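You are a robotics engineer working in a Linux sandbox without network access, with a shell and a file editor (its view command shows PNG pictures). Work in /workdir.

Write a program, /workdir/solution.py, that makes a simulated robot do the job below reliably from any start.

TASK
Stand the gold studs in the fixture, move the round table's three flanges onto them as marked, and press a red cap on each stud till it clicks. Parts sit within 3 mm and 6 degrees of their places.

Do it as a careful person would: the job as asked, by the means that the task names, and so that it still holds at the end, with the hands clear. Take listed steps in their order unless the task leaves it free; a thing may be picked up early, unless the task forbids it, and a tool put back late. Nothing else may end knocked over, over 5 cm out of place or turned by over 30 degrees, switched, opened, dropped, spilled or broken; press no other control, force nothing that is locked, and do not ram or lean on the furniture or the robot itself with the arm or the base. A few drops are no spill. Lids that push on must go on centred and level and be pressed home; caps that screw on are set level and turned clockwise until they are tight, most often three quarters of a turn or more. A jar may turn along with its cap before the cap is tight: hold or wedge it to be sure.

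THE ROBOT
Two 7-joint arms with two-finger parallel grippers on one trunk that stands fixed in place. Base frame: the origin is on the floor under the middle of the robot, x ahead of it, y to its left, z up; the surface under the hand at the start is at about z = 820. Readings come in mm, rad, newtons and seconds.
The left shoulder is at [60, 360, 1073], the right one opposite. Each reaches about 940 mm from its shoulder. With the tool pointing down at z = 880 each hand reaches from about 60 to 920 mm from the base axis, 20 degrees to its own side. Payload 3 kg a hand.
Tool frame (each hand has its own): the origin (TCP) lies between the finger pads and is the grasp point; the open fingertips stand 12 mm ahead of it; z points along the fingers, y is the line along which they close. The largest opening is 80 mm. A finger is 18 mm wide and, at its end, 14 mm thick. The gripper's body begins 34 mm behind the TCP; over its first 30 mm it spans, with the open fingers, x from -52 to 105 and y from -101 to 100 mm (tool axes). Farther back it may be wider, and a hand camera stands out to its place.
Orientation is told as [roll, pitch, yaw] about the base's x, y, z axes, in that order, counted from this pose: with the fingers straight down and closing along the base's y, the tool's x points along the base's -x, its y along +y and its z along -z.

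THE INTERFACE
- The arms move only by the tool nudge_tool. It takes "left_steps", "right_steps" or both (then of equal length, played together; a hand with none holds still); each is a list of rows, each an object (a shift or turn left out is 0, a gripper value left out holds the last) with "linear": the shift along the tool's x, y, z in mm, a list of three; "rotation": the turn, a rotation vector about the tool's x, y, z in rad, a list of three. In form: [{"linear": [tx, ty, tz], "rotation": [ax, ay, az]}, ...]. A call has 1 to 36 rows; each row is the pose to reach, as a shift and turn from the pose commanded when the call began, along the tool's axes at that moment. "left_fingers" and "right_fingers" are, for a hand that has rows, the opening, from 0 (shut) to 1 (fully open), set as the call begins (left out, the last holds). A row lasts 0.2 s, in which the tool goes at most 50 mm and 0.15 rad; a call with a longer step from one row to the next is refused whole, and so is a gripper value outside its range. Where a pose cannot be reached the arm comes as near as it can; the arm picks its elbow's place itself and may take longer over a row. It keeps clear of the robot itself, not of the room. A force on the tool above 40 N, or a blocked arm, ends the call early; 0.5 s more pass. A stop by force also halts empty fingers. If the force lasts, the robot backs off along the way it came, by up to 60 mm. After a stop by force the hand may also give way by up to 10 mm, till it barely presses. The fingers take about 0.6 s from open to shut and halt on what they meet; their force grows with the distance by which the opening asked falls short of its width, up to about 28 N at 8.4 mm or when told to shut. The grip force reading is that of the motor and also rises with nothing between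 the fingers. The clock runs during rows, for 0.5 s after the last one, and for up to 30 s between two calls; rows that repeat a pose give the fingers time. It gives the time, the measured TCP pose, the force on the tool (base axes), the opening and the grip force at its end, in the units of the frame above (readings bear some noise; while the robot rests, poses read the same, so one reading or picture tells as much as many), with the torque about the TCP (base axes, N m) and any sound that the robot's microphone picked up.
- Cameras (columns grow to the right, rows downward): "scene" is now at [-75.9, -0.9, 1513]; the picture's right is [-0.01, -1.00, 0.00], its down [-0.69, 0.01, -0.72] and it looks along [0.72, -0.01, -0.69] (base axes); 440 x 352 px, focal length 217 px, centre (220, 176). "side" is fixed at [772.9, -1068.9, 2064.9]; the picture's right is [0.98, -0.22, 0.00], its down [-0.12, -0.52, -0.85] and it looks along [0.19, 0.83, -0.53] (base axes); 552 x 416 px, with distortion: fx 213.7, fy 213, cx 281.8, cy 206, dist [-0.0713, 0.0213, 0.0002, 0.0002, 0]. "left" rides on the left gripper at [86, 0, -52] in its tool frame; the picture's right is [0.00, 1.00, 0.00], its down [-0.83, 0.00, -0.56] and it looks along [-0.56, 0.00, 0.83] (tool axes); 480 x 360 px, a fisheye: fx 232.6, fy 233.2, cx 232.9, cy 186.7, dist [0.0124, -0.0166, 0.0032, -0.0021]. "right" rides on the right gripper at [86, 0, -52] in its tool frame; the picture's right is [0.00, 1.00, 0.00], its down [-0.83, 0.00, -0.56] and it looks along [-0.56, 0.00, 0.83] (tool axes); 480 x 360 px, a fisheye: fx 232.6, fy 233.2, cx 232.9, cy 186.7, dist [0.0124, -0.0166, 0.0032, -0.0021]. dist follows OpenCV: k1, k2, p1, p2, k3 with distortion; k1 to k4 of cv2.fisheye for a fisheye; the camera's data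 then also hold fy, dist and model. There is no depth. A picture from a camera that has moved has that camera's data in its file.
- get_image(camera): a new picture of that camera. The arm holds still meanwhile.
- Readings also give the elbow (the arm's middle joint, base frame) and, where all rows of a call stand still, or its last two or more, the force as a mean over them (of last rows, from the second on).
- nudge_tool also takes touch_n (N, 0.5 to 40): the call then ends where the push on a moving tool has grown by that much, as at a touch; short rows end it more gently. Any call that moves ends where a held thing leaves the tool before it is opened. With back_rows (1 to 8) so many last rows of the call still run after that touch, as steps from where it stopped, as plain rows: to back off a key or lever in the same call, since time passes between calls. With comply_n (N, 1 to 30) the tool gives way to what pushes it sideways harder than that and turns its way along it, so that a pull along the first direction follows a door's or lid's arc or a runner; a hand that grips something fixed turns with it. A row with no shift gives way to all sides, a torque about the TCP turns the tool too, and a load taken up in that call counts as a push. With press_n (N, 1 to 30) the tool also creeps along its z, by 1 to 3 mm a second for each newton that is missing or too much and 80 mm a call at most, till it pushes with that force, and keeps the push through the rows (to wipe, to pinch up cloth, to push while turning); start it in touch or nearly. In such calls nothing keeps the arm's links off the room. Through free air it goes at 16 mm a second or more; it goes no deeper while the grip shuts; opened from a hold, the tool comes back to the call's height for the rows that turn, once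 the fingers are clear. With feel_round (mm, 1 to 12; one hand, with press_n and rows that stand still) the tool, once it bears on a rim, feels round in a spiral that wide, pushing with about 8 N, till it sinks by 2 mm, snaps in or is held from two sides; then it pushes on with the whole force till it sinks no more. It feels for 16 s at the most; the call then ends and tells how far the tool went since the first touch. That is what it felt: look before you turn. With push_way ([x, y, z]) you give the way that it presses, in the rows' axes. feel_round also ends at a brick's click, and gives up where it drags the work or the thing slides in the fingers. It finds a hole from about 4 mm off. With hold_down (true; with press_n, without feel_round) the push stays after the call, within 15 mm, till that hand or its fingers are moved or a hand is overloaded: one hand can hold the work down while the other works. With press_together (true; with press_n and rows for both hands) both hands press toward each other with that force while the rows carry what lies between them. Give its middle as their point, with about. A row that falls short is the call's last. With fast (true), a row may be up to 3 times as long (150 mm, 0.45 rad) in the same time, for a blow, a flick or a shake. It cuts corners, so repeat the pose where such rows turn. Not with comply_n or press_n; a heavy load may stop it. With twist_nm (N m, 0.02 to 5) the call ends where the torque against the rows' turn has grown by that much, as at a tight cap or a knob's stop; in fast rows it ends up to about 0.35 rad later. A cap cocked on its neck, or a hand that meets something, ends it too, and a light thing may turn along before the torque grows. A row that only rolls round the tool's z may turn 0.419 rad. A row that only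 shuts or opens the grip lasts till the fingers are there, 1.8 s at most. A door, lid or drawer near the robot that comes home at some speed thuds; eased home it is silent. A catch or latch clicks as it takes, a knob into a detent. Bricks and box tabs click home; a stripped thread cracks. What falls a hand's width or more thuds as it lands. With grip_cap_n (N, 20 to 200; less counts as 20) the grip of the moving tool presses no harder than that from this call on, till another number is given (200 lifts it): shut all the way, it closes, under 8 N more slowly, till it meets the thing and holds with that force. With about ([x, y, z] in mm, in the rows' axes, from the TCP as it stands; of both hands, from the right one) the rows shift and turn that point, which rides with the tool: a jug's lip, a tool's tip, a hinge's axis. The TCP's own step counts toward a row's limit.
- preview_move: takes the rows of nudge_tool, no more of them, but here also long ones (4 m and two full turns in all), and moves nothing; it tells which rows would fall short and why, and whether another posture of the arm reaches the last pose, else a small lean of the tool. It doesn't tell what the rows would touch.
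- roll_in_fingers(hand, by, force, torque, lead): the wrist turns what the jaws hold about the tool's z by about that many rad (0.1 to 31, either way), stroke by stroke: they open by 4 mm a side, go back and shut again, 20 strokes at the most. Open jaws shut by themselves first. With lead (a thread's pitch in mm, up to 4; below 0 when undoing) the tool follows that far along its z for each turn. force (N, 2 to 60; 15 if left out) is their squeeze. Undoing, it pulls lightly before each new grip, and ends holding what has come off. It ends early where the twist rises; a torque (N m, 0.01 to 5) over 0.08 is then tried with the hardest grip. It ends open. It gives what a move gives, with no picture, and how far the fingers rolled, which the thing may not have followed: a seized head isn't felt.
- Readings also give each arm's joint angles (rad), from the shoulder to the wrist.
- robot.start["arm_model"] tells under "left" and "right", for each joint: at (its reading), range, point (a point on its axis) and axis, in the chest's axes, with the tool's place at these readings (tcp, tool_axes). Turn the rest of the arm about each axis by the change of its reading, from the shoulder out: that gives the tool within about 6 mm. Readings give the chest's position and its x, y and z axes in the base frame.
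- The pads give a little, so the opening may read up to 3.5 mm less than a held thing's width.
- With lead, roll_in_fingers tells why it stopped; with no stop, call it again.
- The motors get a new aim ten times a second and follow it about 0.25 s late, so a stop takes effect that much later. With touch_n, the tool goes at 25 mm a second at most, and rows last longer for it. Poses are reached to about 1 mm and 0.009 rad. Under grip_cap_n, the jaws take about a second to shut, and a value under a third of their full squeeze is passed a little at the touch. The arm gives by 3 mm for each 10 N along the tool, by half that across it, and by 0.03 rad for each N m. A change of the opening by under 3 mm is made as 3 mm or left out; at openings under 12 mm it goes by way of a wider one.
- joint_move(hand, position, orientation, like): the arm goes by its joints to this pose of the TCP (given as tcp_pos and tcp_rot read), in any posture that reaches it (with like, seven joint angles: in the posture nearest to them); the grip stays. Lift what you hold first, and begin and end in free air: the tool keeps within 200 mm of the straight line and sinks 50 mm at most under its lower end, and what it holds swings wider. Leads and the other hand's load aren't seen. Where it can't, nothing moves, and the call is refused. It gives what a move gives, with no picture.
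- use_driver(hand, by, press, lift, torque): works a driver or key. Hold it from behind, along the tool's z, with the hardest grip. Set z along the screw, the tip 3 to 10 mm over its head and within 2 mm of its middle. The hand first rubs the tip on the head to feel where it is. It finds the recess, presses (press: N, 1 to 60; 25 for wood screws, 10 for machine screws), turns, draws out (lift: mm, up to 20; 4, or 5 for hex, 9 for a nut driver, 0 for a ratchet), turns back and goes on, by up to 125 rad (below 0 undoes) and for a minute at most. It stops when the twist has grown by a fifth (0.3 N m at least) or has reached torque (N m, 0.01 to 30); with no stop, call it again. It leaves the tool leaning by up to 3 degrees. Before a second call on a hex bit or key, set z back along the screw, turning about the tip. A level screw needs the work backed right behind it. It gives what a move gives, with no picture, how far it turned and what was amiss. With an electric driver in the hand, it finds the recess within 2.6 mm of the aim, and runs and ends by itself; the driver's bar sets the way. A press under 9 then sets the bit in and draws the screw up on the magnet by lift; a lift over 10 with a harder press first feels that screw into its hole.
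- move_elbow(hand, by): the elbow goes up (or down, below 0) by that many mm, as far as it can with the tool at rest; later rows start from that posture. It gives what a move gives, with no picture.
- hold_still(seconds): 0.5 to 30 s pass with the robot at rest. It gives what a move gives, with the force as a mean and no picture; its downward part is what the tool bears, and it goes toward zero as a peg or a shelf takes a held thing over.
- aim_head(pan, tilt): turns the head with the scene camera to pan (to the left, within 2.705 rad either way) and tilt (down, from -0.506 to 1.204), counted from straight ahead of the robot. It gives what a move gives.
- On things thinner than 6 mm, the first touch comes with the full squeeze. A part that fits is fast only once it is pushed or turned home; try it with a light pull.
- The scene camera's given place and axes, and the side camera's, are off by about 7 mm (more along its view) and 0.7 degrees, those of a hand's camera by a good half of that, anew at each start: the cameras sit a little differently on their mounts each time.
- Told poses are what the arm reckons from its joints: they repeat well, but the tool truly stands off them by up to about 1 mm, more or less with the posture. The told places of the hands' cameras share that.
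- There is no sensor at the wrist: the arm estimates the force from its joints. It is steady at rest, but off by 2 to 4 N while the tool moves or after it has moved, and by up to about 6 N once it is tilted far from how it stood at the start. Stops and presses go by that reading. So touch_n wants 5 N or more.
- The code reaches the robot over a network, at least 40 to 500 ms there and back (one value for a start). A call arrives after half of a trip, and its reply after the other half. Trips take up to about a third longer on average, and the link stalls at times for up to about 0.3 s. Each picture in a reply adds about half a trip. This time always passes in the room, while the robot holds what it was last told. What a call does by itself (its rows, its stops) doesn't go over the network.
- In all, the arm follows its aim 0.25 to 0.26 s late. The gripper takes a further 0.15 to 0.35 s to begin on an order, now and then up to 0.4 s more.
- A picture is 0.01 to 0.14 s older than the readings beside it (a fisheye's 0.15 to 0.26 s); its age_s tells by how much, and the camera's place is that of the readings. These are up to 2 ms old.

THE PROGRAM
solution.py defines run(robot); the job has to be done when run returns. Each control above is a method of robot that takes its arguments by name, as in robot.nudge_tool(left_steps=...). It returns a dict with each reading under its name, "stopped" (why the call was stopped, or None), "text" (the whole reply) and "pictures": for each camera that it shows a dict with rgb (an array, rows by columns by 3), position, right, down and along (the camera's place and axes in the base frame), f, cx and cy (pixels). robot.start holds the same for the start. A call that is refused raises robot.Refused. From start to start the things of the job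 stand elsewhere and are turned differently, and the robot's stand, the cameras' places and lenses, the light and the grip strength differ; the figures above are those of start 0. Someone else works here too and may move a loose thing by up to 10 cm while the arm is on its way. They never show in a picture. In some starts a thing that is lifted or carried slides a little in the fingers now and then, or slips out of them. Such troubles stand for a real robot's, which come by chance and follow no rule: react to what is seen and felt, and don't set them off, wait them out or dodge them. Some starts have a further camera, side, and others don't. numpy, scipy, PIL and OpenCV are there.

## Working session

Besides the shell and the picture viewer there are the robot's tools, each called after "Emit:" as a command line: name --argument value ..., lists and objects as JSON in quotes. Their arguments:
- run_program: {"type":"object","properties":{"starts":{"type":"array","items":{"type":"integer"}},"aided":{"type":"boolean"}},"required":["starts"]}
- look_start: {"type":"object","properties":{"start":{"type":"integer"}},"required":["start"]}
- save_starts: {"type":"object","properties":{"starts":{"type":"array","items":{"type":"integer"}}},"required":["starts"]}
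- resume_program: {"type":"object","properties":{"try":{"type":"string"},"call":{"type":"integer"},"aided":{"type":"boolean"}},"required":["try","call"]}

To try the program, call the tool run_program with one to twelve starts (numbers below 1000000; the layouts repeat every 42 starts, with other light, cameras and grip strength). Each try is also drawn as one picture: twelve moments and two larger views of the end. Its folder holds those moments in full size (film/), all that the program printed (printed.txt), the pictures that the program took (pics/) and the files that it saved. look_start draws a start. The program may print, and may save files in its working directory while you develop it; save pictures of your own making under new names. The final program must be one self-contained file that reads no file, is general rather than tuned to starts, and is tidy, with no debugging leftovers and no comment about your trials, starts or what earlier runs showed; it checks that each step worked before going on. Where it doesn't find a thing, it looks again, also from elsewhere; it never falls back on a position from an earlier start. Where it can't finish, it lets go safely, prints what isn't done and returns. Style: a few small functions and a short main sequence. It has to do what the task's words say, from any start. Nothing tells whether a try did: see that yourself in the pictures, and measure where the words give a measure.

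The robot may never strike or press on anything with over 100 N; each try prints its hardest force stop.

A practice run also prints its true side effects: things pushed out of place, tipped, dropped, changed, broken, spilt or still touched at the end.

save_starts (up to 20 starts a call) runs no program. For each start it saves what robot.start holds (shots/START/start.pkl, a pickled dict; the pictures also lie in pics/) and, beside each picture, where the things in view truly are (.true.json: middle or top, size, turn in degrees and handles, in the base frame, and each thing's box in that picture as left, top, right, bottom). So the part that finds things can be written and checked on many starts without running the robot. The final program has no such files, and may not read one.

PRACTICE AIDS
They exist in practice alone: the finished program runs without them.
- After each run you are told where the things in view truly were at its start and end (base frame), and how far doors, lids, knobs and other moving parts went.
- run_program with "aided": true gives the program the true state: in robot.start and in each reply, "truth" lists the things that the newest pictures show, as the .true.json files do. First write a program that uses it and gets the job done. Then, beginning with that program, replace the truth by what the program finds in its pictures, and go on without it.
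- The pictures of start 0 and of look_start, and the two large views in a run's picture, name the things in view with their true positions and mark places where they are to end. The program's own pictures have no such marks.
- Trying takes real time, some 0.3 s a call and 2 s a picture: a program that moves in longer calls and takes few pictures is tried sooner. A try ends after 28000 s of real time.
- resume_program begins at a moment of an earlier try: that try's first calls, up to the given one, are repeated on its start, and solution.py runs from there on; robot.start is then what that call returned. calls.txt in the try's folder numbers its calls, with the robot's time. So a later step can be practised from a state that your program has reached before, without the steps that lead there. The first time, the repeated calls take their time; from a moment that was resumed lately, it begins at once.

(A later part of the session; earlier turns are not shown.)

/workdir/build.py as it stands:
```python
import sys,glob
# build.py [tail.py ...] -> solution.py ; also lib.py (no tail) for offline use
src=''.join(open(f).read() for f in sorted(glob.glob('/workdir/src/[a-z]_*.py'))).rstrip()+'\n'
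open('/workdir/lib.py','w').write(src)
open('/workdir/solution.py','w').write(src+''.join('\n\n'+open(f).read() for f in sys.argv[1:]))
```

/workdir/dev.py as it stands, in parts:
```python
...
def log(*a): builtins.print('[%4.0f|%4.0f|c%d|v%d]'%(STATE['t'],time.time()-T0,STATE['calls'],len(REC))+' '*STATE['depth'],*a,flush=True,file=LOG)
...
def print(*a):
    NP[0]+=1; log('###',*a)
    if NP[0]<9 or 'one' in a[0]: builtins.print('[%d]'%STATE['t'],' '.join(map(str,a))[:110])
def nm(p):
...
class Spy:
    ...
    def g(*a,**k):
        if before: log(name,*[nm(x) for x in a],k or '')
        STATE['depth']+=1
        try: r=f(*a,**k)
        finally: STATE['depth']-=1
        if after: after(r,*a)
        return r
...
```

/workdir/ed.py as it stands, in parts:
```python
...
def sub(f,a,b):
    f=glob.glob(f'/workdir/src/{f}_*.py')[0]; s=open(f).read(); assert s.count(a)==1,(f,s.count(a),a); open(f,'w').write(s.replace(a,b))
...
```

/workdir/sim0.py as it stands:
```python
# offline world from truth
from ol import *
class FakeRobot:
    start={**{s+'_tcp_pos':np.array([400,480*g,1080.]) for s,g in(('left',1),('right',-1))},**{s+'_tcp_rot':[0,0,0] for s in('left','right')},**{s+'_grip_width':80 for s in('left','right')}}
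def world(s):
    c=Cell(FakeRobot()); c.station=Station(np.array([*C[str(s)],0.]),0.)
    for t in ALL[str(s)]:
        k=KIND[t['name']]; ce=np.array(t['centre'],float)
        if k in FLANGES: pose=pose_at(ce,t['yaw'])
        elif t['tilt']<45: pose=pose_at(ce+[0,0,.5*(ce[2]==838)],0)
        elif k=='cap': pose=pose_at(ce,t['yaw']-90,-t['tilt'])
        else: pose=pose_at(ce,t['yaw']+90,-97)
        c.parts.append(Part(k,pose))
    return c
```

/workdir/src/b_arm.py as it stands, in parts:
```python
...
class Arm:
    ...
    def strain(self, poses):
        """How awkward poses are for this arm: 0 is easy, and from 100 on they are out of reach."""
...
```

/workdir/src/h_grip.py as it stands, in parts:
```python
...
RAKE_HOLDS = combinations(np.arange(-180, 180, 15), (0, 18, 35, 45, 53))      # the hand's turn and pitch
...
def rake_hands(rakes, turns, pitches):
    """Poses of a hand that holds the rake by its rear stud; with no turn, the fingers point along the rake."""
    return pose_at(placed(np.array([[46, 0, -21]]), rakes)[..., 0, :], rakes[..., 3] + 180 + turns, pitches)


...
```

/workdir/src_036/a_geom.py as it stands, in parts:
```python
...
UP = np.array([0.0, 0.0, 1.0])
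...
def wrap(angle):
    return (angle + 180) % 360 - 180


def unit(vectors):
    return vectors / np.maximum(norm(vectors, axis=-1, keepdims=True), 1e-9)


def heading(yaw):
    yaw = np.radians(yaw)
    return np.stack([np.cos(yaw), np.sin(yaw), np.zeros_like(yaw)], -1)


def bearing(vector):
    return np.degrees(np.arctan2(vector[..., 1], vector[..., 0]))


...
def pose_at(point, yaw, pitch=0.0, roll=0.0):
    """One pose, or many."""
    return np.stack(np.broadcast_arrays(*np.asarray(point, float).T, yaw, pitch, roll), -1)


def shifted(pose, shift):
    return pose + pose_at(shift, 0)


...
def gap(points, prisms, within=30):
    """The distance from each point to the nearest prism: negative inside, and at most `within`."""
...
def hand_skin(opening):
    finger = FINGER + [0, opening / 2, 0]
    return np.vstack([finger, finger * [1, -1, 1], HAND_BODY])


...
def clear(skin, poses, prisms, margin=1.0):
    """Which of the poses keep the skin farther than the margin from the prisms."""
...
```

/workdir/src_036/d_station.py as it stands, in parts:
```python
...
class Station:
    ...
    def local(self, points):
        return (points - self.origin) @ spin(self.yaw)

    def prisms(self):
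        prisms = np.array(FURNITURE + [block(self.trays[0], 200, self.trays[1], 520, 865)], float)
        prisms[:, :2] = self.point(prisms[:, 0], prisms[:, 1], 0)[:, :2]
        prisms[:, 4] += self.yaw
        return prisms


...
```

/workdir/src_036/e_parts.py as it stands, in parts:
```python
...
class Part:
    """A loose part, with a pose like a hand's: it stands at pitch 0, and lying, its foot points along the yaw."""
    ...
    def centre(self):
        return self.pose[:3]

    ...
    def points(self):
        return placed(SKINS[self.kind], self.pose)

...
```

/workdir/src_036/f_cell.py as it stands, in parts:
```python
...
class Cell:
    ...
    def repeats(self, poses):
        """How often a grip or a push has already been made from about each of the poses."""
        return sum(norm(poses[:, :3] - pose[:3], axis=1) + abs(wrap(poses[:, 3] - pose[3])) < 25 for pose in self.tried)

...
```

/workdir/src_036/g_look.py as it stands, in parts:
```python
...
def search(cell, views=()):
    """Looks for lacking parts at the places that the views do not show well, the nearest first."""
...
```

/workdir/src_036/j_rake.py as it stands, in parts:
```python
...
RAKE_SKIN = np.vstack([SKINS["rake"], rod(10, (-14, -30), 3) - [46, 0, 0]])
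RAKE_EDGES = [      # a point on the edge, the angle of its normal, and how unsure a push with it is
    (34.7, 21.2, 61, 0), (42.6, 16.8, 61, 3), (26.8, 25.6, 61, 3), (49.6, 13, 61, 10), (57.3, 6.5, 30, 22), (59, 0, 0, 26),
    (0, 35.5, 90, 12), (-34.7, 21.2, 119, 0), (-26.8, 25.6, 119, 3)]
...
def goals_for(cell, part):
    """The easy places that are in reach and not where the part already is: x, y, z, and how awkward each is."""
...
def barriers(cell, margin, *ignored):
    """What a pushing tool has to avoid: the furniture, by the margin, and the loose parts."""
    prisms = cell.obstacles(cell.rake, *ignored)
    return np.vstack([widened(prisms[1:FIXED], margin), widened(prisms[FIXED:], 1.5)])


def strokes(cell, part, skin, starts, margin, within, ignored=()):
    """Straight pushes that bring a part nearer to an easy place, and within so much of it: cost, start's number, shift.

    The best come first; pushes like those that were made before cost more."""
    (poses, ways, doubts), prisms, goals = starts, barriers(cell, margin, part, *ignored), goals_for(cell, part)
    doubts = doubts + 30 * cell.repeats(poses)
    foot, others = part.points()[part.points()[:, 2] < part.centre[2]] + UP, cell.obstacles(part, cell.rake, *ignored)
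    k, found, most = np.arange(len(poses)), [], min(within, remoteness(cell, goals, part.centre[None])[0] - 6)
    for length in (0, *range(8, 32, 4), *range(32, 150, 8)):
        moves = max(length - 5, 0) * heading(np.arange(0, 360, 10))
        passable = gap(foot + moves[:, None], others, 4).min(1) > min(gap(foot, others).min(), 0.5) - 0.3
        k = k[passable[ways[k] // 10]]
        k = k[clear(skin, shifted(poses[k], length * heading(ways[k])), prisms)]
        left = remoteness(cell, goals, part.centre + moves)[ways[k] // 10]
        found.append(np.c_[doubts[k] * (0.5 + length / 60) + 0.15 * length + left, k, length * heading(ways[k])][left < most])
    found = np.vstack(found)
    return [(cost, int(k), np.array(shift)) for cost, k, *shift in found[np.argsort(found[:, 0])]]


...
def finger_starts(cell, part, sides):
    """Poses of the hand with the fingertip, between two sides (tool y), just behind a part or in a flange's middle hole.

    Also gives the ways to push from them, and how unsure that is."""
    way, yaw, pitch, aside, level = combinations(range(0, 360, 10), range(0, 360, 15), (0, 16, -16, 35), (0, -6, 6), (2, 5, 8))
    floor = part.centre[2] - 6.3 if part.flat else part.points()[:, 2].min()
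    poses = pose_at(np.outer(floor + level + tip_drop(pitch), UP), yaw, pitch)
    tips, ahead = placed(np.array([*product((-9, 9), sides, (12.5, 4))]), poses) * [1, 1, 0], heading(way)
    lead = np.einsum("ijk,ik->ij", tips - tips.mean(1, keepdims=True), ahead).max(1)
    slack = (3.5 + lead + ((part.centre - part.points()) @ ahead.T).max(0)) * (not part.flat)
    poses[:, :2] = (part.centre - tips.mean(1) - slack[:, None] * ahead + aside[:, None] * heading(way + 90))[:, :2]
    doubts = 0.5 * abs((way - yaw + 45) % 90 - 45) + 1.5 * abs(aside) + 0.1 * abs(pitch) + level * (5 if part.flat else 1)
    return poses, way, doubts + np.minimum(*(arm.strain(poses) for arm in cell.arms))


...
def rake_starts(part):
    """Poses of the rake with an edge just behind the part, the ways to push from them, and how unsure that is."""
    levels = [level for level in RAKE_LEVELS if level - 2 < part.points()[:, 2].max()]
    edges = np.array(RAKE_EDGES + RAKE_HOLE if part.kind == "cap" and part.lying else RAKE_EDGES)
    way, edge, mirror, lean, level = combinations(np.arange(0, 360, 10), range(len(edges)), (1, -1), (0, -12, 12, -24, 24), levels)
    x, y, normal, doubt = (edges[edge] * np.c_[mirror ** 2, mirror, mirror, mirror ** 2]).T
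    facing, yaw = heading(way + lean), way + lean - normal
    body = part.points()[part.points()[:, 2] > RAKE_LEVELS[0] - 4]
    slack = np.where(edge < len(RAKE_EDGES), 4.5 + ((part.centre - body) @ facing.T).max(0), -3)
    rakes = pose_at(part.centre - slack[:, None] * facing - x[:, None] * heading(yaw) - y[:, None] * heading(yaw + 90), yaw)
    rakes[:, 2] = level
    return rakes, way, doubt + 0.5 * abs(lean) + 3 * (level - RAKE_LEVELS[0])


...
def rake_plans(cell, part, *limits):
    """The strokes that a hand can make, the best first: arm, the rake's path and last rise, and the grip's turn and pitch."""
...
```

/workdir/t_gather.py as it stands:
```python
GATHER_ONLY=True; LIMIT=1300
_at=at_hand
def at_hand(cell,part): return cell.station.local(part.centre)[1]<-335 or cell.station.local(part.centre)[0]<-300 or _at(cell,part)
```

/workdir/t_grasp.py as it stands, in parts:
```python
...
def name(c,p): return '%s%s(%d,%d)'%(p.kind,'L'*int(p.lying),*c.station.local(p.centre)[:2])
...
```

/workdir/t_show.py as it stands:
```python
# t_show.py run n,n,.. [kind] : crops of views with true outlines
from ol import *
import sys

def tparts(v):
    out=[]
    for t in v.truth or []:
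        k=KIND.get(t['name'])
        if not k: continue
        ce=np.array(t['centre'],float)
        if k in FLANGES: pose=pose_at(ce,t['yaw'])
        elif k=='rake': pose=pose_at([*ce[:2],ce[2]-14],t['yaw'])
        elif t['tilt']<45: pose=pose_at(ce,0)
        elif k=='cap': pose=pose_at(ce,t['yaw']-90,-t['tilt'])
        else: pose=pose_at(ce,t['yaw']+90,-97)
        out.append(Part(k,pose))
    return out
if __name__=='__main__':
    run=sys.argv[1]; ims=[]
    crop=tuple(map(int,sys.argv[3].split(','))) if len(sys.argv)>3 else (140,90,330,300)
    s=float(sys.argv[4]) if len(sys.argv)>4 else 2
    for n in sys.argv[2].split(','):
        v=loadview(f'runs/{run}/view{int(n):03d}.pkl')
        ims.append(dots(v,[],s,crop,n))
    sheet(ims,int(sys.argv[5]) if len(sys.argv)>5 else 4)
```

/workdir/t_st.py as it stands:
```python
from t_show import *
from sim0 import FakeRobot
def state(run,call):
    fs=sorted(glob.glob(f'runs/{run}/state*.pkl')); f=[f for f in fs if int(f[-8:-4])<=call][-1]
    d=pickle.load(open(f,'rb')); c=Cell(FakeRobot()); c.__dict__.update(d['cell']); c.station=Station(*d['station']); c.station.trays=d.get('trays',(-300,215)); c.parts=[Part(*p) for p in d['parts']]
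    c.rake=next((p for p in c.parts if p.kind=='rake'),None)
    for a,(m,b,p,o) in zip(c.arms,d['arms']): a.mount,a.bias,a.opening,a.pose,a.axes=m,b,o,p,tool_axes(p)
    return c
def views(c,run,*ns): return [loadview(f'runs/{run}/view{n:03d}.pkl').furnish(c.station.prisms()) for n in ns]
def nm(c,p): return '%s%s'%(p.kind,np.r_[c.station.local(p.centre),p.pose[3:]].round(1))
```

```bash
cd /workdir && cat src/d_station.py | head -90
```

```text
# ---------------------------------------------------------------- the station, measured from the round table's axis

FIXTURE_X, LANE_X, SEATS_Y = -240.0, -345.0, (150.0, 25.0, -100.0)
LANDMARKS = [("light", -277.4, -262.2, y - 37.3, y + 37.3, 824.4) for y in SEATS_Y] + [
    ("dark", -140.6, -119.6, -294.5, -205.5, 860.5), ("light", -275.0, -195.0, -501.0, -337.0, 828.0)]
BAR = ("light", -261.1, -218.9, -161.2, 211.4, BAR_TOP)
PAD = np.array([[9.5, 1.5, 8.7], [9.5, 8.8, 8.7], [9.5, 8.8, -5.4], [-9.5, 8.8, -5.4], [-9.5, 1.5, -5.4]])
FURNITURE = [
    block(-510, 2000, -2000, 2000, BENCH),
    post(0, 0, TABLE_RADIUS, TABLE_TOP, 876), post(0, 0, 72, 876), block(-90, 90, -90, 90, 830),        # round table
    *(post(x, y, 6.5, 839) for x, y in product((-78, 78), repeat=2)),
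    post(0, 0, 30, 891.5, 880), *([*(spin(turn) @ [x, y, 0])[:2], 14, 4, turn + 57 * np.sign(y * (128 - x)), 0, 880, 891]
                                  for turn, x, y in product(range(0, 360, 90), (100, 156), (-38, 38))),
    [130, -130, 42, 11, -45, 0, 906, 917], post(109, -109, 9, 975, 902), post(156, -156, 25, 990),       # its sensor
    [135, -135, 35, 8, -45, 0, 915, 995],
    block(-278, -205, -161, 211, 824), block(-261, -219, -161, 211, BAR_TOP),                           # fixture
    block(-227.5, -112.5, -311, -188.5, 860), post(-184, -284, 13, 871), post(-184, -223, 14, 868),     # control box
    [-184, -223, 15.5, 4, 45, 0, 700, 886], block(-145, -124, -329, -170, 823), block(-216, -194, -329, -170, 823),
    [-81, -237, 32, 3.5, 4, 0, 700, 824], [0, -227, 51, 4, 10, 0, 700, 824],                            # its cable
    post(-105, -405, 45, 870), block(-275, -195, -501, -337, 828),                                      # cup, plate
    block(-19, 200, -470, -280, 856), block(8, 60, -456, -382, 865), block(55, 200, -465, -285, 869),   # scale
    block(-90, -20, -620, -475, 830), block(-95, -50, -730, -640, 850),                                 # bolts, gauge
    block(-135, -55, -885, -765, 858), block(0, 200, -900, -520, 1150),                                 # test rig
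]
FIXED = len(FURNITURE) + 1      # with the trays


class Station:
    """Where the station stands, and where the trays begin in it (x and y)."""

    def __init__(self, origin, yaw):
        self.origin, self.yaw, self.trays = origin, yaw, (-300, 215)

    def point(self, *local):
        return self.origin + np.stack(np.broadcast_arrays(*local), -1) @ spin(self.yaw).T

    def local(self, points):
        return (points - self.origin) @ spin(self.yaw)

    def prisms(self):
        prisms = np.array(FURNITURE + [block(self.trays[0], 200, self.trays[1], 520, 865)], float)
        prisms[:, :2] = self.point(prisms[:, 0], prisms[:, 1], 0)[:, :2]
        prisms[:, 4] += self.yaw
        return prisms


def spot_station(view):
    """Searches a picture for the landmarks together: the best match's score, and the station that it gives."""
    best = (0, None)
    for yaw in range(-12, 13, 2):
        score = 0
        for colour, x0, x1, y0, y1, z in LANDMARKS:
            pattern = np.pad(np.ones((round((x1 - x0) / 2.5), round((y1 - y0) / 2.5)), np.float32), [(2, 2), (5, 5)])
            xs = 500 + (x0 + x1) / 2 + 2.5 * (np.arange(240 + len(pattern)) - (len(pattern) - 1) / 2)
            ys = -250 + (y0 + y1) / 2 + 2.5 * (np.arange(380 + len(pattern.T)) - (len(pattern.T) - 1) / 2)
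            plan = np.nan_to_num(abs(view.sample(colour, Station(np.zeros(3), yaw).point(xs[:, None], ys, z))), nan=1)
            plan[::2, ::2] += 0.1
            score = score + cv2.matchTemplate(plan, pattern, cv2.TM_CCOEFF_NORMED) * (1 if colour == "light" else -1)
        row, column = np.unravel_index(score.argmax(), score.shape)
        if score.max() / len(LANDMARKS) > best[0]:
            best = score.max() / len(LANDMARKS), Station(spin(yaw) @ [500 + 2.5 * row, -250 + 2.5 * column, 0], yaw)
    return best


def outline(corners, eye):
    """Points along a line through the corners, and the normals to their right as the eye sees them."""
    sides = [(np.linspace(a, b, int(norm(b - a) / 10) + 6)[1:-1], b - a) for a, b in zip(corners, corners[1:])]
    return np.vstack([points for points, _ in sides]), np.vstack([unit(np.cross(way, eye - points)) for points, way in sides])


def edge_rows(view, colour, points, normals, reach, station=None):
    """One equation for each edge point: how the mount and the station move it, its offset in pixels, and a weight."""
    shifts, falls = view.edge_shifts(colour, points, normals, reach)
    rows = np.c_[-normals @ view.axes.T, -np.cross(points - view.eye, normals) @ view.axes.T, np.zeros((len(points), 3))]
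    if station:
        rows[:, 6:] = np.c_[normals[:, :2], np.radians(np.cross(points - station.origin, normals)[:, 2])]
    return np.c_[rows * view.focal[0] / norm(points - view.eye, axis=1, keepdims=True), shifts, np.clip(falls / 0.25, 0, 1)]


def pad_rows(view, reach):
    pad = PAD + [0, view.width / 2, 0]
    return np.vstack([edge_rows(view, "dark", *outline(corners @ view.tool.T + view.tcp, view.eye), reach)
                      for corners in (pad[::-1], pad * [1, -1, 1])]) * ([1] * 10 + [5])


def landmark_rows(view, station, reach):
    found = [np.zeros((0, 11))]
    for colour, x0, x1, y0, y1, z in LANDMARKS + [BAR]:
```

```bash
cd /workdir && python build.py dev.py && cat > t_x.py <<'E'
from t_st import *
import time
for call in (400,470,553):
    c=state('036_start175',call)
    st=[p for p in c.parts if p.kind=='stud' and norm(c.station.local(p.centre)[:2])<190]
    print(call,[nm(c,p) for p in st])
    p=min(st,key=lambda p:norm(c.station.local(p.centre)[:2]))
    t=time.time(); seen=[]
    for arm,path,rise,turn,pitch in islice(rake_plans(c,p,999),150):
        sh=path[-1][:2]-path[-2][:2]; key=(round(bearing(np.r_[sh,0])),round(path[-2][3])%360)
        if key in seen: continue
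        seen.append(key)
        print('  ',arm.side,c.station.local(path[-2][:3]).round(),'yaw',key[1],'way',key[0],'len',norm(sh).round(),turn,pitch)
        if time.time()-t>100: break
E
timeout 550 python t_x.py
```

```text
400 ['stud[-94.3 -99.3 838.5   0.    0.    0. ]']
   left [-146.  -73.  834.] yaw 355 way -90 len 72.0 -150 0
   left [-150.  -83.  834.] yaw 5 way -80 len 64.0 -150 0
   left [-154.  -70.  828.] yaw 344 way -70 len 80.0 45 18
   left [-150.  -81.  834.] yaw 3 way -70 len 72.0 -150 0
   right [-148.  -60.  834.] yaw 334 way -80 len 80.0 30 45
   left [-152.  -93.  834.] yaw 15 way -70 len 56.0 -150 0
   right [-152.  -91.  834.] yaw 13 way -60 len 64.0 15 18
   right [-147.  -59.  834.] yaw 332 way -70 len 64.0 45 45
470 []Traceback (most recent call last):
  File "/workdir/t_x.py", line 7, in <module>
    p=min(st,key=lambda p:norm(c.station.local(p.centre)[:2]))
ValueError: min() iterable argument is empty
```

```bash
cd /workdir && cat > t_x.py <<'E'
from t_st import *
import time
c=state('036_start175',400)
p=min([p for p in c.parts if p.kind=='stud'],key=lambda p:norm(c.station.local(p.centre)[:2]))
print(c.station.origin)
starts=rake_starts(p); (turns,pitches),hand=RAKE_HOLDS,hand_skin(10); prisms=barriers(c,2)
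alone=Part("rake", pose_at([0, 0, 823], 0))
usable = np.flatnonzero(clear(hand_skin(25), rake_hands(alone.pose, turns, pitches), alone.prisms(), 1.5))
f=strokes(c,p,RAKE_SKIN,starts,2,999); print(len(f)); seen=set()
for cost,k,sh in f:
    if k in seen or not 120<starts[1][k]<260: continue
    seen.add(k); rake=starts[0][k]
    H=rake_hands(rake,turns[usable],pitches[usable]); ok=clear(hand,H,prisms); H2=rake_hands(shifted(rake,sh),turns[usable],pitches[usable]); ok2=ok&clear(hand,H2,prisms)
    s=[a.strain(H[ok2]).min().round() if ok2.any() else None for a in c.arms]
    if ok.any(): print(round(cost),'way',starts[1][k],'len',norm(sh).round(),'rake',c.station.local(rake[:3]).round(),rake[3]%360,'tcp',c.station.local(H[0,:3]).round(),ok.sum(),ok2.sum(),s)
print(len(seen))
E
timeout 550 python t_x.py | head -50
```

```text
[865.36 274.86   0.  ]
1231
106 way 180 len 64.0 rake [ -47. -146.  828.] 126.0 tcp [ -20. -183.  850.] 1 0 [None, None]
114 way 150 len 112.0 rake [ -54. -155.  828.] 126.0 tcp [ -27. -192.  850.] 5 0 [None, None]
114 way 150 len 112.0 rake [ -54. -155.  828.] 126.0 tcp [ -27. -192.  850.] 5 0 [None, None]
116 way 180 len 48.0 rake [ -58. -145.  834.] 107.0 tcp [ -45. -189.  856.] 6 0 [None, None]
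119 way 150 len 112.0 rake [ -52. -150.  834.] 120.0 tcp [ -29. -190.  856.] 7 0 [None, None]
119 way 170 len 96.0 rake [ -45. -144.  834.] 128.0 tcp [ -17. -180.  856.] 1 0 [None, None]
122 way 190 len 32.0 rake [ -60. -146.  834.] 105.0 tcp [ -48. -191.  856.] 8 1 [np.float64(76.0), np.float64(188.0)]
124 way 170 len 56.0 rake [ -56. -153.  828.] 116.0 tcp [ -35. -195.  850.] 6 0 [None, None]
125 way 160 len 96.0 rake [ -54. -152.  834.] 118.0 tcp [ -32. -193.  856.] 8 1 [np.float64(159.0), np.float64(260.0)]
127 way 140 len 128.0 rake [ -61. -157.  834.] 110.0 tcp [ -46. -200.  856.] 16 0 [None, None]
130 way 170 len 32.0 rake [ -67. -151.  834.] 97.0 tcp [ -61. -196.  856.] 11 0 [None, None]
133 way 160 len 32.0 rake [ -65. -150.  834.] 99.0 tcp [ -58. -195.  856.] 9 1 [np.float64(39.0), np.float64(138.0)]
133 way 150 len 112.0 rake [ -63. -158.  834.] 108.0 tcp [ -49. -202.  856.] 15 1 [np.float64(94.0), np.float64(251.0)]
134 way 180 len 64.0 rake [ -47. -146.  834.] 126.0 tcp [ -20. -183.  856.] 1 0 [None, None]
139 way 160 len 32.0 rake [ -66. -159.  828.] 106.0 tcp [ -53. -203.  850.] 10 0 [None, None]
143 way 140 len 128.0 rake [ -74. -163.  834.] 98.0 tcp [ -68. -208.  856.] 18 6 [np.float64(0.0), np.float64(43.0)]
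149 way 170 len 32.0 rake [ -56. -153.  834.] 116.0 tcp [ -35. -195.  856.] 10 1 [np.float64(147.0), np.float64(255.0)]
154 way 130 len 144.0 rake [ -72. -162.  834.] 100.0 tcp [ -64. -207.  856.] 19 0 [None, None]
156 way 150 len 112.0 rake [ -54. -155.  834.] 126.0 tcp [ -27. -192.  856.] 7 0 [None, None]
156 way 150 len 112.0 rake [ -54. -155.  834.] 126.0 tcp [ -27. -192.  856.] 7 0 [None, None]
157 way 160 len 32.0 rake [ -66. -159.  834.] 106.0 tcp [ -53. -203.  856.] 20 7 [np.float64(52.0), np.float64(175.0)]
158 way 140 len 64.0 rake [ -64. -161.  828.] 116.0 tcp [ -44. -202.  850.] 10 0 [None, None]
158 way 140 len 64.0 rake [ -64. -161.  828.] 116.0 tcp [ -44. -202.  850.] 10 0 [None, None]
158 way 180 len 20.0 rake [ -68. -151.  834.] 95.0 tcp [ -64. -197.  856.] 13 7 [np.float64(34.0), np.float64(173.0)]
162 way 150 len 20.0 rake [ -74. -154.  834.] 89.0 tcp [ -75. -200.  856.] 14 0 [None, None]
164 way 170 len 16.0 rake [ -73. -149.  834.] 85.0 tcp [ -77. -194.  856.] 13 0 [None, None]
166 way 160 len 12.0 rake [ -54. -152.  828.] 118.0 tcp [ -32. -193.  850.] 6 5 [np.float64(100.0), np.float64(186.0)]
167 way 150 len 16.0 rake [ -63. -158.  828.] 108.0 tcp [ -49. -202.  850.] 8 5 [np.float64(94.0), np.float64(194.0)]
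170 way 140 len 128.0 rake [ -64. -161.  834.] 116.0 tcp [ -44. -202.  856.] 18 0 [None, None]
170 way 140 len 128.0 rake [ -64. -161.  834.] 116.0 tcp [ -44. -202.  856.] 18 0 [None, None]
171 way 160 len 12.0 rake [ -76. -155.  834.] 87.0 tcp [ -78. -201.  856.] 16 4 [np.float64(47.0), np.float64(178.0)]
172 way 150 len 16.0 rake [ -76. -163.  828.] 96.0 tcp [ -72. -209.  850.] 8 3 [np.float64(66.0), np.float64(181.0)]
174 way 140 len 28.0 rake [ -75. -140.  834.] 26.0 tcp [-116. -160.  856.] 2 0 [None, None]
174 way 150 len 20.0 rake [ -68. -136.  834.] 36.0 tcp [-105. -163.  856.] 2 0 [None, None]
179 way 130 len 40.0 rake [ -75. -165.  828.] 106.0 tcp [ -63. -209.  850.] 8 1 [np.float64(72.0), np.float64(213.0)]
179 way 130 len 40.0 rake [ -75. -165.  828.] 106.0 tcp [ -63. -209.  850.] 8 1 [np.float64(72.0), np.float64(213.0)]
181 way 140 len 40.0 rake [ -52. -153.  834.] 128.0 tcp [ -24. -190.  856.] 5 0 [None, None]
181 way 140 len 40.0 rake [ -52. -153.  834.] 128.0 tcp [ -24. -190.  856.] 5 0 [None, None]
186 way 150 len 16.0 rake [ -76. -163.  834.] 96.0 tcp [ -72. -209.  856.] 20 11 [np.float64(5.0), np.float64(100.0)]
187 way 130 len 32.0 rake [ -82. -143.  834.] 16.0 tcp [-126. -155.  856.] 3 1 [np.float64(0.0), np.float64(8.0)]
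193 way 130 len 40.0 rake [ -62. -160.  834.] 118.0 tcp [ -41. -200.  856.] 14 0 [None, None]
193 way 130 len 40.0 rake [ -62. -160.  834.] 118.0 tcp [ -41. -200.  856.] 14 0 [None, None]
197 way 130 len 32.0 rake [ -55. -153.  834.] 136.0 tcp [ -22. -185.  856.] 2 0 [None, None]
199 way 130 len 136.0 rake [ -75. -165.  834.] 106.0 tcp [ -63. -209.  856.] 21 0 [None, None]
199 way 130 len 136.0 rake [ -75. -165.  834.] 106.0 tcp [ -63. -209.  856.] 21 0 [None, None]
118
```

```bash
cd /workdir && cat > t_x.py <<'E'
import glob,re,numpy as np
num=lambda s:np.array([float(x) for x in re.findall(r'-?\d+\.?\d*',s)])
W=lambda a:(a+180)%360-180
rows=[]
for f in sorted(glob.glob('runs/03[2456]_start*/log.txt')):
    L=open(f).read().split('\n')
    for i,l in enumerate(L):
        m=re.search(r'find_again +(stud|cap)\[(.*?)\] \[(.*?)\] \[(.*?)\]',l)
        if not m: continue
        p,a,b=num(m[2]),num(m[3]),num(m[4])
        if a[2] not in (828.5,834.5): continue
        if not any('sweep' in x for x in L[max(i-14,0):i]): continue
        d=b[:2]-a[:2]; way=np.degrees(np.arctan2(d[1],d[0])); ln=np.hypot(*d)
        best=None
        for l2 in L[i+1:i+10]:
            if 'review' not in l2:
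                if 'look_round' in l2: continue
                break
            for q in re.findall(m[1]+r'\[(.*?)\]',l2):
                q=num(q)
                if q[0]>-300:
                    e=np.hypot(*(q[:2]-p[:2]-d*0.7))
                    if best is None or e<best[0]: best=(e,q)
        if best is None: print(f[5:17],m[1],'lost'); continue
        q=best[1]; mv=q[:2]-p[:2]; n=min([W(a[3]+s-way) for s in (61,-61,119,-119,90,-90,0,30,-30)],key=lambda x:abs(x)+ (0 if abs(round(x/12)*12-x)<.5 else 99))
        print(f[5:17],m[1],'at %4.0f %4.0f'%tuple(p[:2]),'lev %d way %4.0f len %3.0f lean %3.0f | moved %3.0f dir %4.0f'%(a[2],way,ln,n,np.hypot(*mv),W(np.degrees(np.arctan2(mv[1],mv[0]))-way)))
E
python t_x.py | sort -k2,2 -s | cut -c1-100
```

```text
032_start101 cap at -117 -141 lev 828 way  180 len  32 lean -60 | moved  24 dir    9
032_start124 cap at -122 -121 lev 828 way  -90 len  40 lean   0 | moved  33 dir    1
032_start125 cap at -144  -99 lev 828 way -110 len  40 lean -12 | moved  37 dir   -4
032_start96/ cap at -138 -107 lev 828 way -150 len  32 lean -60 | moved  24 dir    0
032_start96/ cap at -169   19 lev 828 way  -90 len 144 lean   0 | moved 139 dir   -1
034_start180 cap at -139 -107 lev 828 way -100 len  40 lean  -0 | moved  34 dir   -3
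034_start180 cap at -169   20 lev 828 way  130 len  32 lean   0 | moved  27 dir   16
034_start184 cap at -104 -211 lev 828 way   90 len  40 lean  24 | moved  34 dir    5
034_start185 cap at -117 -141 lev 828 way  180 len  32 lean -60 | moved  22 dir   13
034_start206 cap at  -84 -124 lev 834 way  -90 len  56 lean  24 | moved  37 dir   28
034_start206 cap at  -66 -157 lev 828 way  -90 len  20 lean  24 | moved  12 dir   31
034_start206 cap at  -60 -167 lev 828 way  -80 len  12 lean  24 | moved   7 dir   11
034_start206 cap at  -58 -173 lev 834 way  170 len  28 lean -24 | moved  25 dir  -34
034_start206 cap at  -74 -155 lev 834 way -100 len  32 lean  24 | moved  17 dir   49
034_start206 cap at  -63 -169 lev 828 way  -70 len  16 lean  12 | moved  12 dir   21
034_start206 cap at  -54 -178 lev 834 way  170 len  32 lean -24 | moved  10 dir -170
034_start206 cap at  -44 -178 lev 834 way -150 len  16 lean -60 | moved  12 dir   -4
034_start206 cap at  -55 -183 lev 834 way  170 len  32 lean -24 | moved  22 dir  -24
034_start206 cap at  -73 -170 lev 834 way  180 len  16 lean -24 | moved  29 dir  -43
034_start206 cap at  -95 -151 lev 828 way  -60 len  32 lean  -0 | moved  39 dir   -5
034_start208 cap at -123 -120 lev 828 way  -90 len  40 lean   0 | moved  36 dir    1
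034_start209 cap at -144  -99 lev 828 way -110 len  40 lean -12 | moved  37 dir   -3
035_start171 cap at -160  -49 lev 828 way  -90 len  72 lean   0 | moved  65 dir   -0
035_start174 cap at -125  -92 lev 828 way -100 len  56 lean   0 | moved  59 dir    1
035_start188 cap at -133 -119 lev 828 way -110 len  24 lean   0 | moved  21 dir    6
035_start194 cap at -148  -66 lev 828 way  130 len  72 lean  -0 | moved  65 dir    2
036_start245 cap at -118 -114 lev 834 way -140 len  40 lean  60 | moved  36 dir    6
036_start246 cap at -140  -52 lev 828 way  -90 len  96 lean   0 | moved  93 dir   -3
032_start100 stud at -128  -76 lev 828 way -100 len  72 lean  -0 | moved  68 dir    1
032_start105 stud at -132  -82 lev 828 way  -80 len  72 lean  24 | moved  23 dir   34
032_start105 stud at -116  -99 lev 834 way  -80 len  80 lean  12 | moved  77 dir    4
032_start105 stud at -124  -32 lev 834 way  -90 len 120 lean  12 | moved 120 dir    5
032_start108 stud at -133  -68 lev 828 way  -90 len  80 lean   0 | moved  82 dir    1
032_start114 stud lost
032_start114 stud at -109  -56 lev 828 way  -90 len 104 lean  12 | moved  57 dir   17
032_start114 stud at  -92 -111 lev 828 way  -60 len  16 lean  24 | moved   0 dir   60
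032_start114 stud lost
032_start114 stud at  -80 -124 lev 834 way  -80 len  16 lean  24 | moved   9 dir   22
032_start114 stud at  -75 -132 lev 834 way  150 len  20 lean  -0 | moved  17 dir   -3
032_start114 stud at  -90 -123 lev 834 way  160 len  12 lean -24 | moved   5 dir  -22
032_start114 stud at  -93 -120 lev 828 way  -70 len  20 lean  24 | moved   8 dir   33
032_start114 stud at  -87 -125 lev 834 way  -90 len  12 lean  24 | moved  10 dir   26
032_start114 stud at  -83 -134 lev 834 way  150 len  16 lean -12 | moved   7 dir    2
032_start114 stud at  -89 -131 lev 834 way  -80 len  16 lean  12 | moved  16 dir    3
032_start114 stud at  -85 -146 lev 828 way  -80 len  20 lean  24 | moved  17 dir   13
032_start114 stud at  -79 -162 lev 828 way  160 len  16 lean -12 | moved  11 dir  -10
032_start114 stud at  -88 -156 lev 828 way  -90 len  16 lean  12 | moved  12 dir    9
032_start114 stud at  -86 -168 lev 834 way  150 len  20 lean   0 | moved  19 dir    2
032_start125 stud at  -90 -107 lev 828 way  -60 len  64 lean  24 | moved  26 dir   43
032_start125 stud at  -65 -115 lev 834 way  170 len  64 lean -12 | moved  45 dir   -2
032_start125 stud at -109 -106 lev 828 way  -90 len  64 lean  12 | moved  65 dir    4
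032_start96/ stud at  -97 -140 lev 828 way  -70 len  40 lean  -0 | moved  34 dir    1
032_start99/ stud at  -91 -149 lev 834 way  180 len  32 lean -12 | moved  26 dir   -7
034_start180 stud at  -97 -140 lev 828 way  -70 len  40 lean  -0 | moved  35 dir   -1
034_start182 stud at -124  -74 lev 828 way  -90 len  88 lean   0 | moved  87 dir   -1
034_start183 stud at  -90 -148 lev 834 way -170 len  32 lean -24 | moved  26 dir  -16
034_start184 stud at -129  -77 lev 828 way -100 len  72 lean  -0 | moved  68 dir    1
034_start189 stud at -131  -82 lev 828 way  -90 len  64 lean  12 | moved  58 dir   -2
034_start189 stud at -121  -30 lev 834 way  -90 len 128 lean   0 | moved 126 dir   -0
034_start192 stud at -133  -68 lev 828 way  -90 len  80 lean   0 | moved  82 dir   -0
034_start198 stud at -114 -113 lev 828 way -100 len  32 lean  12 | moved  25 dir    6
034_start198 stud at -116 -138 lev 828 way -100 len  16 lean  12 | moved  12 dir    5
034_start198 stud at -109  -56 lev 834 way -100 len  96 lean  24 | moved  79 dir   18
034_start198 stud at  -98 -134 lev 828 way  -90 len  32 lean  24 | moved  31 dir   12
034_start198 stud at  -91 -164 lev 834 way  160 len  16 lean   0 | moved  10 dir    2
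034_start199 stud at -105 -122 lev 828 way  -90 len  48 lean  12 | moved  42 dir   11
034_start206 stud at -121  -89 lev 828 way  -90 len  64 lean   0 | moved  61 dir   -0
034_start208 stud at -114  -38 lev 834 way  -90 len 120 lean  12 | moved  87 dir   19
034_start208 stud at -101 -150 lev 828 way  -80 len  24 lean  12 | moved  19 dir    8
034_start208 stud at  -87 -120 lev 834 way  -90 len  56 lean  24 | moved  21 dir   30
034_start208 stud at  -76 -138 lev 834 way  -80 len  40 lean  12 | moved   0 dir  114
034_start208 stud at  -76 -138 lev 828 way  140 len 144 lean  -0 | moved 138 dir    4
034_start209 stud at  -89 -107 lev 834 way  -60 len  56 lean  12 | moved  48 dir   11
034_start209 stud at  -58 -142 lev 828 way  -50 len  24 lean   0 | moved  19 dir    1
034_start209 stud at  -45 -157 lev 828 way -170 len  64 lean -24 | moved  49 dir  -21
034_start209 stud at  -92 -148 lev 828 way  -70 len  32 lean   0 | moved  29 dir   -0
035_start170 stud at -146  -46 lev 834 way  -90 len  96 lean -12 | moved  85 dir   -3
035_start171 stud at -102  -90 lev 834 way  -90 len  88 lean  12 | moved  63 dir   16
035_start171 stud at  -84 -149 lev 828 way  -80 len  32 lean  -0 | moved  36 dir    5
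035_start172 stud at -144  -24 lev 834 way  -90 len 120 lean  12 | moved 104 dir   13
035_start172 stud at -121 -126 lev 828 way -100 len  32 lean  -0 | moved  28 dir    0
035_start175 stud at  -95  -99 lev 834 way  -80 len  80 lean  24 | moved  11 dir   34
035_start175 stud at  -87 -107 lev 834 way  -70 len  48 lean  24 | moved  25 dir   28
035_start175 stud at  -68 -123 lev 834 way  -50 len  48 lean  -0 | moved  43 dir   -2
035_start175 stud at  -42 -157 lev 828 way  -40 len  28 lean  -0 | moved  25 dir   -1
035_start176 stud at -100  -94 lev 828 way  -90 len  80 lean  24 | moved  25 dir   22
035_start176 stud at  -91 -117 lev 828 way -160 len  32 lean -24 | moved  20 dir  -21
035_start176 stud at -112 -116 lev 828 way  -90 len  56 lean   0 | moved  58 dir    4
035_start177 stud at -156   -9 lev 828 way  120 len  64 lean  -0 | moved  59 dir    0
035_start186 stud at -138  -87 lev 828 way -100 len  64 lean  -0 | moved  59 dir    1
035_start187 stud at -108  -69 lev 828 way  -90 len  96 lean  12 | moved  60 dir   14
035_start187 stud at  -92 -126 lev 828 way  -60 len  72 lean  -0 | moved  67 dir   -6
035_start191 stud at -160  -35 lev 828 way  -90 len 104 lean -12 | moved  99 dir   -6
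036_start170 stud at -146  -46 lev 834 way  -90 len  96 lean -12 | moved  90 dir   -6
036_start175 stud at  -94  -99 lev 834 way  -80 len  80 lean  24 | moved   8 dir   30
036_start175 stud at  -88 -105 lev 834 way  -70 len  48 lean  24 | moved  26 dir   24
036_start175 stud at  -70 -124 lev 834 way  -60 len  56 lean   0 | moved  53 dir    8
036_start175 stud at  -37 -166 lev 834 way  -50 len  16 lean   0 | moved   9 dir    6
036_start175 stud at  -30 -173 lev 834 way  -40 len  16 lean -12 | moved  10 dir   -9
036_start186 stud at -139  -87 lev 828 way -100 len  64 lean  -0 | moved  58 dir    2
036_start187 stud at -108  -69 lev 828 way  -90 len  96 lean  12 | moved  90 dir    5
036_start191 stud at -160  -35 lev 828 way  -90 len 104 lean   0 | moved  98 dir    1
036_start237 stud at -147  -59 lev 828 way  -90 len  88 lean   0 | moved  90 dir    1
```

```bash
cd /workdir && cat gs.sh; ls t_gather.py t_rk2.py; grep -l "rake_plans" *.py; cat t_rk2.py; nproc
```

```text
#!/bin/bash
(timeout 560 python t_grasp.py ${1:-0} > /tmp/g0.txt 2>&1 &) ; timeout 560 python t_grasp.py ${2:-1} > /tmp/g1.txt 2>&1; while pgrep -f t_grasp.py >/dev/null; do sleep 3; done; cat /tmp/g0.txt /tmp/g1.txt | sort -n | awk 'NF>2' | sed -E 's/ [0-9]+s ;/;/g; s/->[a-zA-Z]*/>/g; s/ p[0-9]+//g' | cut -c1-330
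t_gather.py
t_rk2.py
lib.py
solution.py
t_grasp.py
from t_show import *
import sys, lib
runs=['024_start20','024_start41','024_start8']
D=[]
for run in runs:
    cx=np.array(C[str(start_of(run)%42)] if isinstance(C,dict) else C[start_of(run)%42])
    S=Station(np.r_[cx[:2],0],0)
    for f in sorted(glob.glob(f'runs/{run}/view*.pkl')):
        v=loadview(f)
        rk=[p for p in tparts(v) if p.kind=='rake']
        if not rk or norm(rk[0].centre-v.eye)>260 or rk[0].centre[2]>826: continue
        v.furnish(S.prisms())
        if rk[0].support([v])[0]>=0.4: D.append((run,v,rk[0].pose))
base=Part.contrast
def mk(w):
    def contrast(self,view,poses):
        points = flat_outlines(self.kind, poses, view.eye)
        inside, outside = np.split(view.sample('steel', points), 2, 1)
        a,b=np.split(view.sample('light', points), 2, 1)
        return inside-outside+np.minimum(w*abs(a-b)/(a+b+0.1),0.5)
    return contrast
for w in (0,2,4,8):
    Part.contrast=mk(w); rng=np.random.default_rng(0); pos=[];neg=[];err=[];low=[]
    for run,v,pose in D:
        p=Part('rake',pose+[*rng.normal(0,1.5,2),0,rng.normal(0,2),0]); p.fit([v]); pos.append(p.support([v])[1]); err.append([norm((p.pose-pose)[:2]),abs(p.pose-pose)[3]])
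        low.append((round(pos[-1],2),v.name[9:-4]))
        for k in range(3):
            q=Part('rake',pose+[*(rng.uniform(25,100)*heading(rng.uniform(0,360)))[:2],0,rng.uniform(0,180),0])
            if q.support([v])[0]>0.4: q.fit([v]); neg.append(q.support([v])[1])
    print(w,'pos',np.percentile(pos,[0,5,10,50]),'neg',np.percentile(neg,[50,90,97,100]),'err',np.percentile(err,[50,90,100],axis=0).T.ravel(),sorted(low)[:3])
2
```

```bash
cd /workdir && cat t_grasp.py sim0.py
```

```text
from sim0 import *
import sys
def graspable(c,p,m): return next(approaches(c,p,any_grips(p),c.arms,m),None)
def name(c,p): return '%s%s(%d,%d)'%(p.kind,'L'*int(p.lying),*c.station.local(p.centre)[:2])
for s in [int(a) for a in sys.argv[1].split(',') if a] if ',' in sys.argv[1] else range(int(sys.argv[1]),42,2):
    c=world(s); t=time.time(); out=[]; c.rake=Part('rake',pose_at([0,0,823],0)); n=0
    for p in c.all('stud','cap'):
        x,y,_=c.station.local(p.centre)
        if y<-460 or x<-240: c.parts.remove(p)
    while c.all('stud','cap') and n<9:
        left=sorted(c.all('stud','cap'),key=lambda p:-norm(c.station.local(p.centre)[:2])); done=False
        for m in (2.4,1.4,'shove','rake5',0.3,'rake5a','shovea','rake2i',-2.2):
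            for p in left:
                if m=='roll' and not(p.kind=='cap' and p.lying): continue
                if m in('shove','shovea'):
                    t1=time.time(); o=next(finger_plans(c,p,shoves(c,p,999 if m[-1]=='a' else 20)),None)
                    if o:
                        d=(o[1][-1]-o[1][-2])[:3]; a=name(c,p); p.pose=shifted(p.pose,d-4*unit(d)); n+=1
                        out.append('%s %s->%s p%d o%d %.0fs'%(m,a,name(c,p)[-11:],o[1][-1][4],o[2],time.time()-t1)); done=True; break
                elif str(m)[:4]=='rake':
                    t1=time.time(); o=next(rake_plans(c,p,999 if m[-1] in 'ai' else 22,left if m[-1]=='i' else ()),None)
                    if o:
                        d=o[1][-1,:3]-o[1][-2,:3]; a=name(c,p); p.pose=shifted(p.pose,d-5*unit(d)); n+=1
                        out.append('R%s %s->%s p%d %.0fs'%(m[4:]+'H'*int(o[2]>0),a,name(c,p)[-11:],o[4],time.time()-t1)); done=True; break
                elif norm(c.station.local(p.centre)[:2])>170 and graspable(c,p,m):
                    c.parts.remove(p); done=True
                    if m<2: out.append('m%.1f %s'%(m,name(c,p)))
            if done: break
            if '-v' in sys.argv: print('  no',m,'%.0fs'%(time.time()-t),out[-1:],flush=True)
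        if not done: break
    print(s,'%.0fs'%(time.time()-t),' ; '.join(out),'| LEFT' if c.all('stud','cap') else '',*[name(c,p) for p in c.all('stud','cap')],flush=True)
# offline world from truth
from ol import *
class FakeRobot:
    start={**{s+'_tcp_pos':np.array([400,480*g,1080.]) for s,g in(('left',1),('right',-1))},**{s+'_tcp_rot':[0,0,0] for s in('left','right')},**{s+'_grip_width':80 for s in('left','right')}}
def world(s):
    c=Cell(FakeRobot()); c.station=Station(np.array([*C[str(s)],0.]),0.)
    for t in ALL[str(s)]:
        k=KIND[t['name']]; ce=np.array(t['centre'],float)
        if k in FLANGES: pose=pose_at(ce,t['yaw'])
        elif t['tilt']<45: pose=pose_at(ce+[0,0,.5*(ce[2]==838)],0)
        elif k=='cap': pose=pose_at(ce,t['yaw']-90,-t['tilt'])
        else: pose=pose_at(ce,t['yaw']+90,-97)
        c.parts.append(Part(k,pose))
    return c
```

```bash
cd /workdir && python - <<'E'
s=open('t_grasp.py').read()
s=s.replace("d=o[1][-1,:3]-o[1][-2,:3]; a=name(c,p); p.pose=shifted(p.pose,d-5*unit(d)); n+=1","a=name(c,p); push(c,p,o); n+=1")
s=s.replace("for s in [int(a)","""ANG=np.arange(0,360,2.); NRM=heading(ANG)
def push(c,p,o):
    a,b=o[1][-2],o[1][-1]; d=(b-a)[:3]
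    if o[2]>0: p.pose=shifted(p.pose,d-5*unit(d)); return
    N=heading(ANG+a[3]); sup=np.maximum(35.5,46*abs(NRM[:,0])+13)
    body=p.points()[p.points()[:,2]>a[2]-4]-p.centre; back=(-body@N.T).max(0)
    fixed=c.station.prisms()[1:]; foot=p.points()[p.points()[:,2]<p.centre[2]]+UP-p.centre
    for t in np.arange(0,norm(d),1.):
        r=a[:3]+t*unit(d); g=N@(p.centre-r)-sup-back; i=g.argmax()
        if g[i]<0:
            lean=wrap(bearing(N[i])-bearing(d)); w=heading(bearing(N[i])-np.clip(lean,-4,4))
            q=p.centre-g[i]*w
            if gap(foot+q,fixed,4).min()<min(gap(foot+p.centre,fixed,4).min(),0)-0.5: break
            p.pose=shifted(p.pose,-g[i]*w)
for s in [int(a)""",1)
s=s.replace("n<9","n<12")
open('t_grasp.py','w').write(s)
E
python build.py dev.py; ./gs.sh 7,30,41,38, 40,21,8,19,3, 
```

```text
3 33s R5H capL(-160,-50)>(-160,-117); R5 stud(-102,-90)>(-85,-131); R5 stud(-85,-131)>(-76,-148); R5 stud(-76,-148)>(-68,-173) 15s 
7 144s R5 stud(-95,-99)>(-84,-106); R5a stud(-84,-106)>(-73,-111); R5a stud(-73,-111)>(-63,-111); R5a stud(-63,-111)>(-59,-111); R5a stud(-59,-111)>(-56,-111); R5a stud(-56,-111)>(-44,-110); R5a stud(-44,-110)>(-38,-112); R5a stud(-38,-112)>(-37,-111); R5a stud(-37,-111)>(-25,-108); R5a stud(-25,-108)>(-20,-107) 11s | LEFT stud(
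8 17s R5 stud(-101,-93)>(-89,-108); R5a stud(-89,-108)>(-107,-102); R5 stud(-107,-102)>(-91,-144); R5 stud(-91,-144)>(-87,-169) 6s 
19 10s R5H capL(-129,-134)>(-141,-141); R5 stud(-108,-69)>(-91,-110); R5 stud(-91,-110)>(-178,-90) 1s 
21 44s R5 stud(-132,-82)>(-117,-89); R5a stud(-117,-89)>(-117,-86); R5a stud(-117,-86)>(-125,-40); R5a stud(-125,-40)>(-126,-35); R5a stud(-124,-32)>(-119,-42); R5a stud(-126,-35)>(-127,-37); R2i stud(-127,-37)>(-109,-148); R5 stud(-119,-42)>(-96,-132); R5 stud(-96,-132)>(-81,-173) 2s 
30 8s R5 stud(-115,-113)>(-107,-161); R5 stud(-110,-56)>(-110,-162) 1s 
38 4s shove capL(-88,-212)>(-88,-188) o0; R5 stud(-121,-89)>(-121,-155) 1s 
40 25s R5 capL(-122,-121)>(-122,-155); R5 stud(-87,-121)>(-78,-138); R5 stud(-78,-138)>(-40,-183); R5 stud(-115,-38)>(-90,-128); R5 stud(-90,-128)>(-73,-163); R5 stud(-73,-163)>(-68,-176) 2s 
41 62s R5H capL(-145,-98)>(-156,-130); R5a stud(-89,-107)>(-59,-139); R5a stud(-59,-139)>(-37,-166); m0.3 stud(-37,-166) 
```

```bash
cd /workdir && python - <<'E'
from ed import *
sub('j','''    The best come first; pushes like those that were made before cost more."""
    (poses, ways, doubts), prisms, goals = starts, barriers(cell, margin, part, *ignored), goals_for(cell, part)
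    doubts = doubts + 30 * cell.repeats(poses)
''','''    The part goes where the pushing edge faces, and slides along that edge if the push leans away from there.
    The best come first; pushes like those that were made before cost more."""
    (poses, ways, leans, doubts), prisms, goals = starts, barriers(cell, margin, part, *ignored), goals_for(cell, part)
    doubts, facings = doubts + 30 * cell.repeats(poses), (ways + leans) // 10 % 36
''')
sub('j','''        k = k[passable[ways[k] // 10]]
''','''        k = k[passable[facings[k]] & (length * abs(leans[k]) < 750)]
''')
sub('j','part.centre + moves)[ways[k] // 10]','part.centre + moves)[facings[k]]')
sub('j','''    Also gives the ways to push from them, and how unsure that is."""''','''    Also gives the ways to push from them, how far these lean, and how unsure that is."""''')
sub('j','return poses, way, doubts + np.minimum','return poses, way, 0 * way, doubts + np.minimum')
sub('j','''    """Poses of the rake with an edge just behind the part, the ways to push from them, and how unsure that is."""''','''    """Poses of the rake with an edge just behind the part, the ways to push, how far these lean, and how unsure that is."""''')
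sub('j','(0, -12, 12, -24, 24), levels)','(0, -10, 10, -20, 20), levels)')
sub('j','return rakes, way, doubt +','return rakes, way, lean * (edge < len(RAKE_EDGES)), doubt +')
E
grep -n "def combinations" -A4 src/a_geom.py; python build.py dev.py; ./gs.sh 7,30,41,38, 40,21,8,19,3, 
```

```text
111:def combinations(*choices):
112-    """Every combination of the choices, as one array for each of them."""
113-    return [grid.ravel() for grid in np.meshgrid(*choices, indexing="ij")]
114-
115-
3 8s R5H capL(-160,-50)>(-160,-117); R5a stud(-102,-90)>(-73,-168) 1s 
7 32s R5a stud(-95,-99)>(-61,-141); R5a stud(-61,-141)>(-39,-168); m0.3 stud(-39,-168) 
8 3s R5a stud(-101,-93)>(-72,-171) 1s 
19 10s R5H capL(-129,-134)>(-141,-141); R5a stud(-108,-69)>(-91,-121); R5 stud(-91,-121)>(-66,-173) 1s 
21 70s R5a stud(-132,-82)>(-138,-63); R5a stud(-138,-63)>(-146,-41); R5 stud(-146,-41)>(-177,43); R5 stud(-124,-32)>(-124,-154) 2s 
30 7s R5 stud(-115,-113)>(-106,-162); R5 stud(-110,-56)>(-110,-162) 1s 
38 4s shove capL(-88,-212)>(-88,-188) o0; R5 stud(-121,-89)>(-121,-155) 1s 
40 22s R5 capL(-122,-121)>(-122,-155); R5a stud(-87,-121)>(-69,-169); R5a stud(-115,-38)>(-93,-158) 3s 
41 25s R5H capL(-145,-98)>(-165,-115); R5a stud(-89,-107)>(-46,-157); R5a stud(-46,-157)>(-31,-179) 5s 
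```

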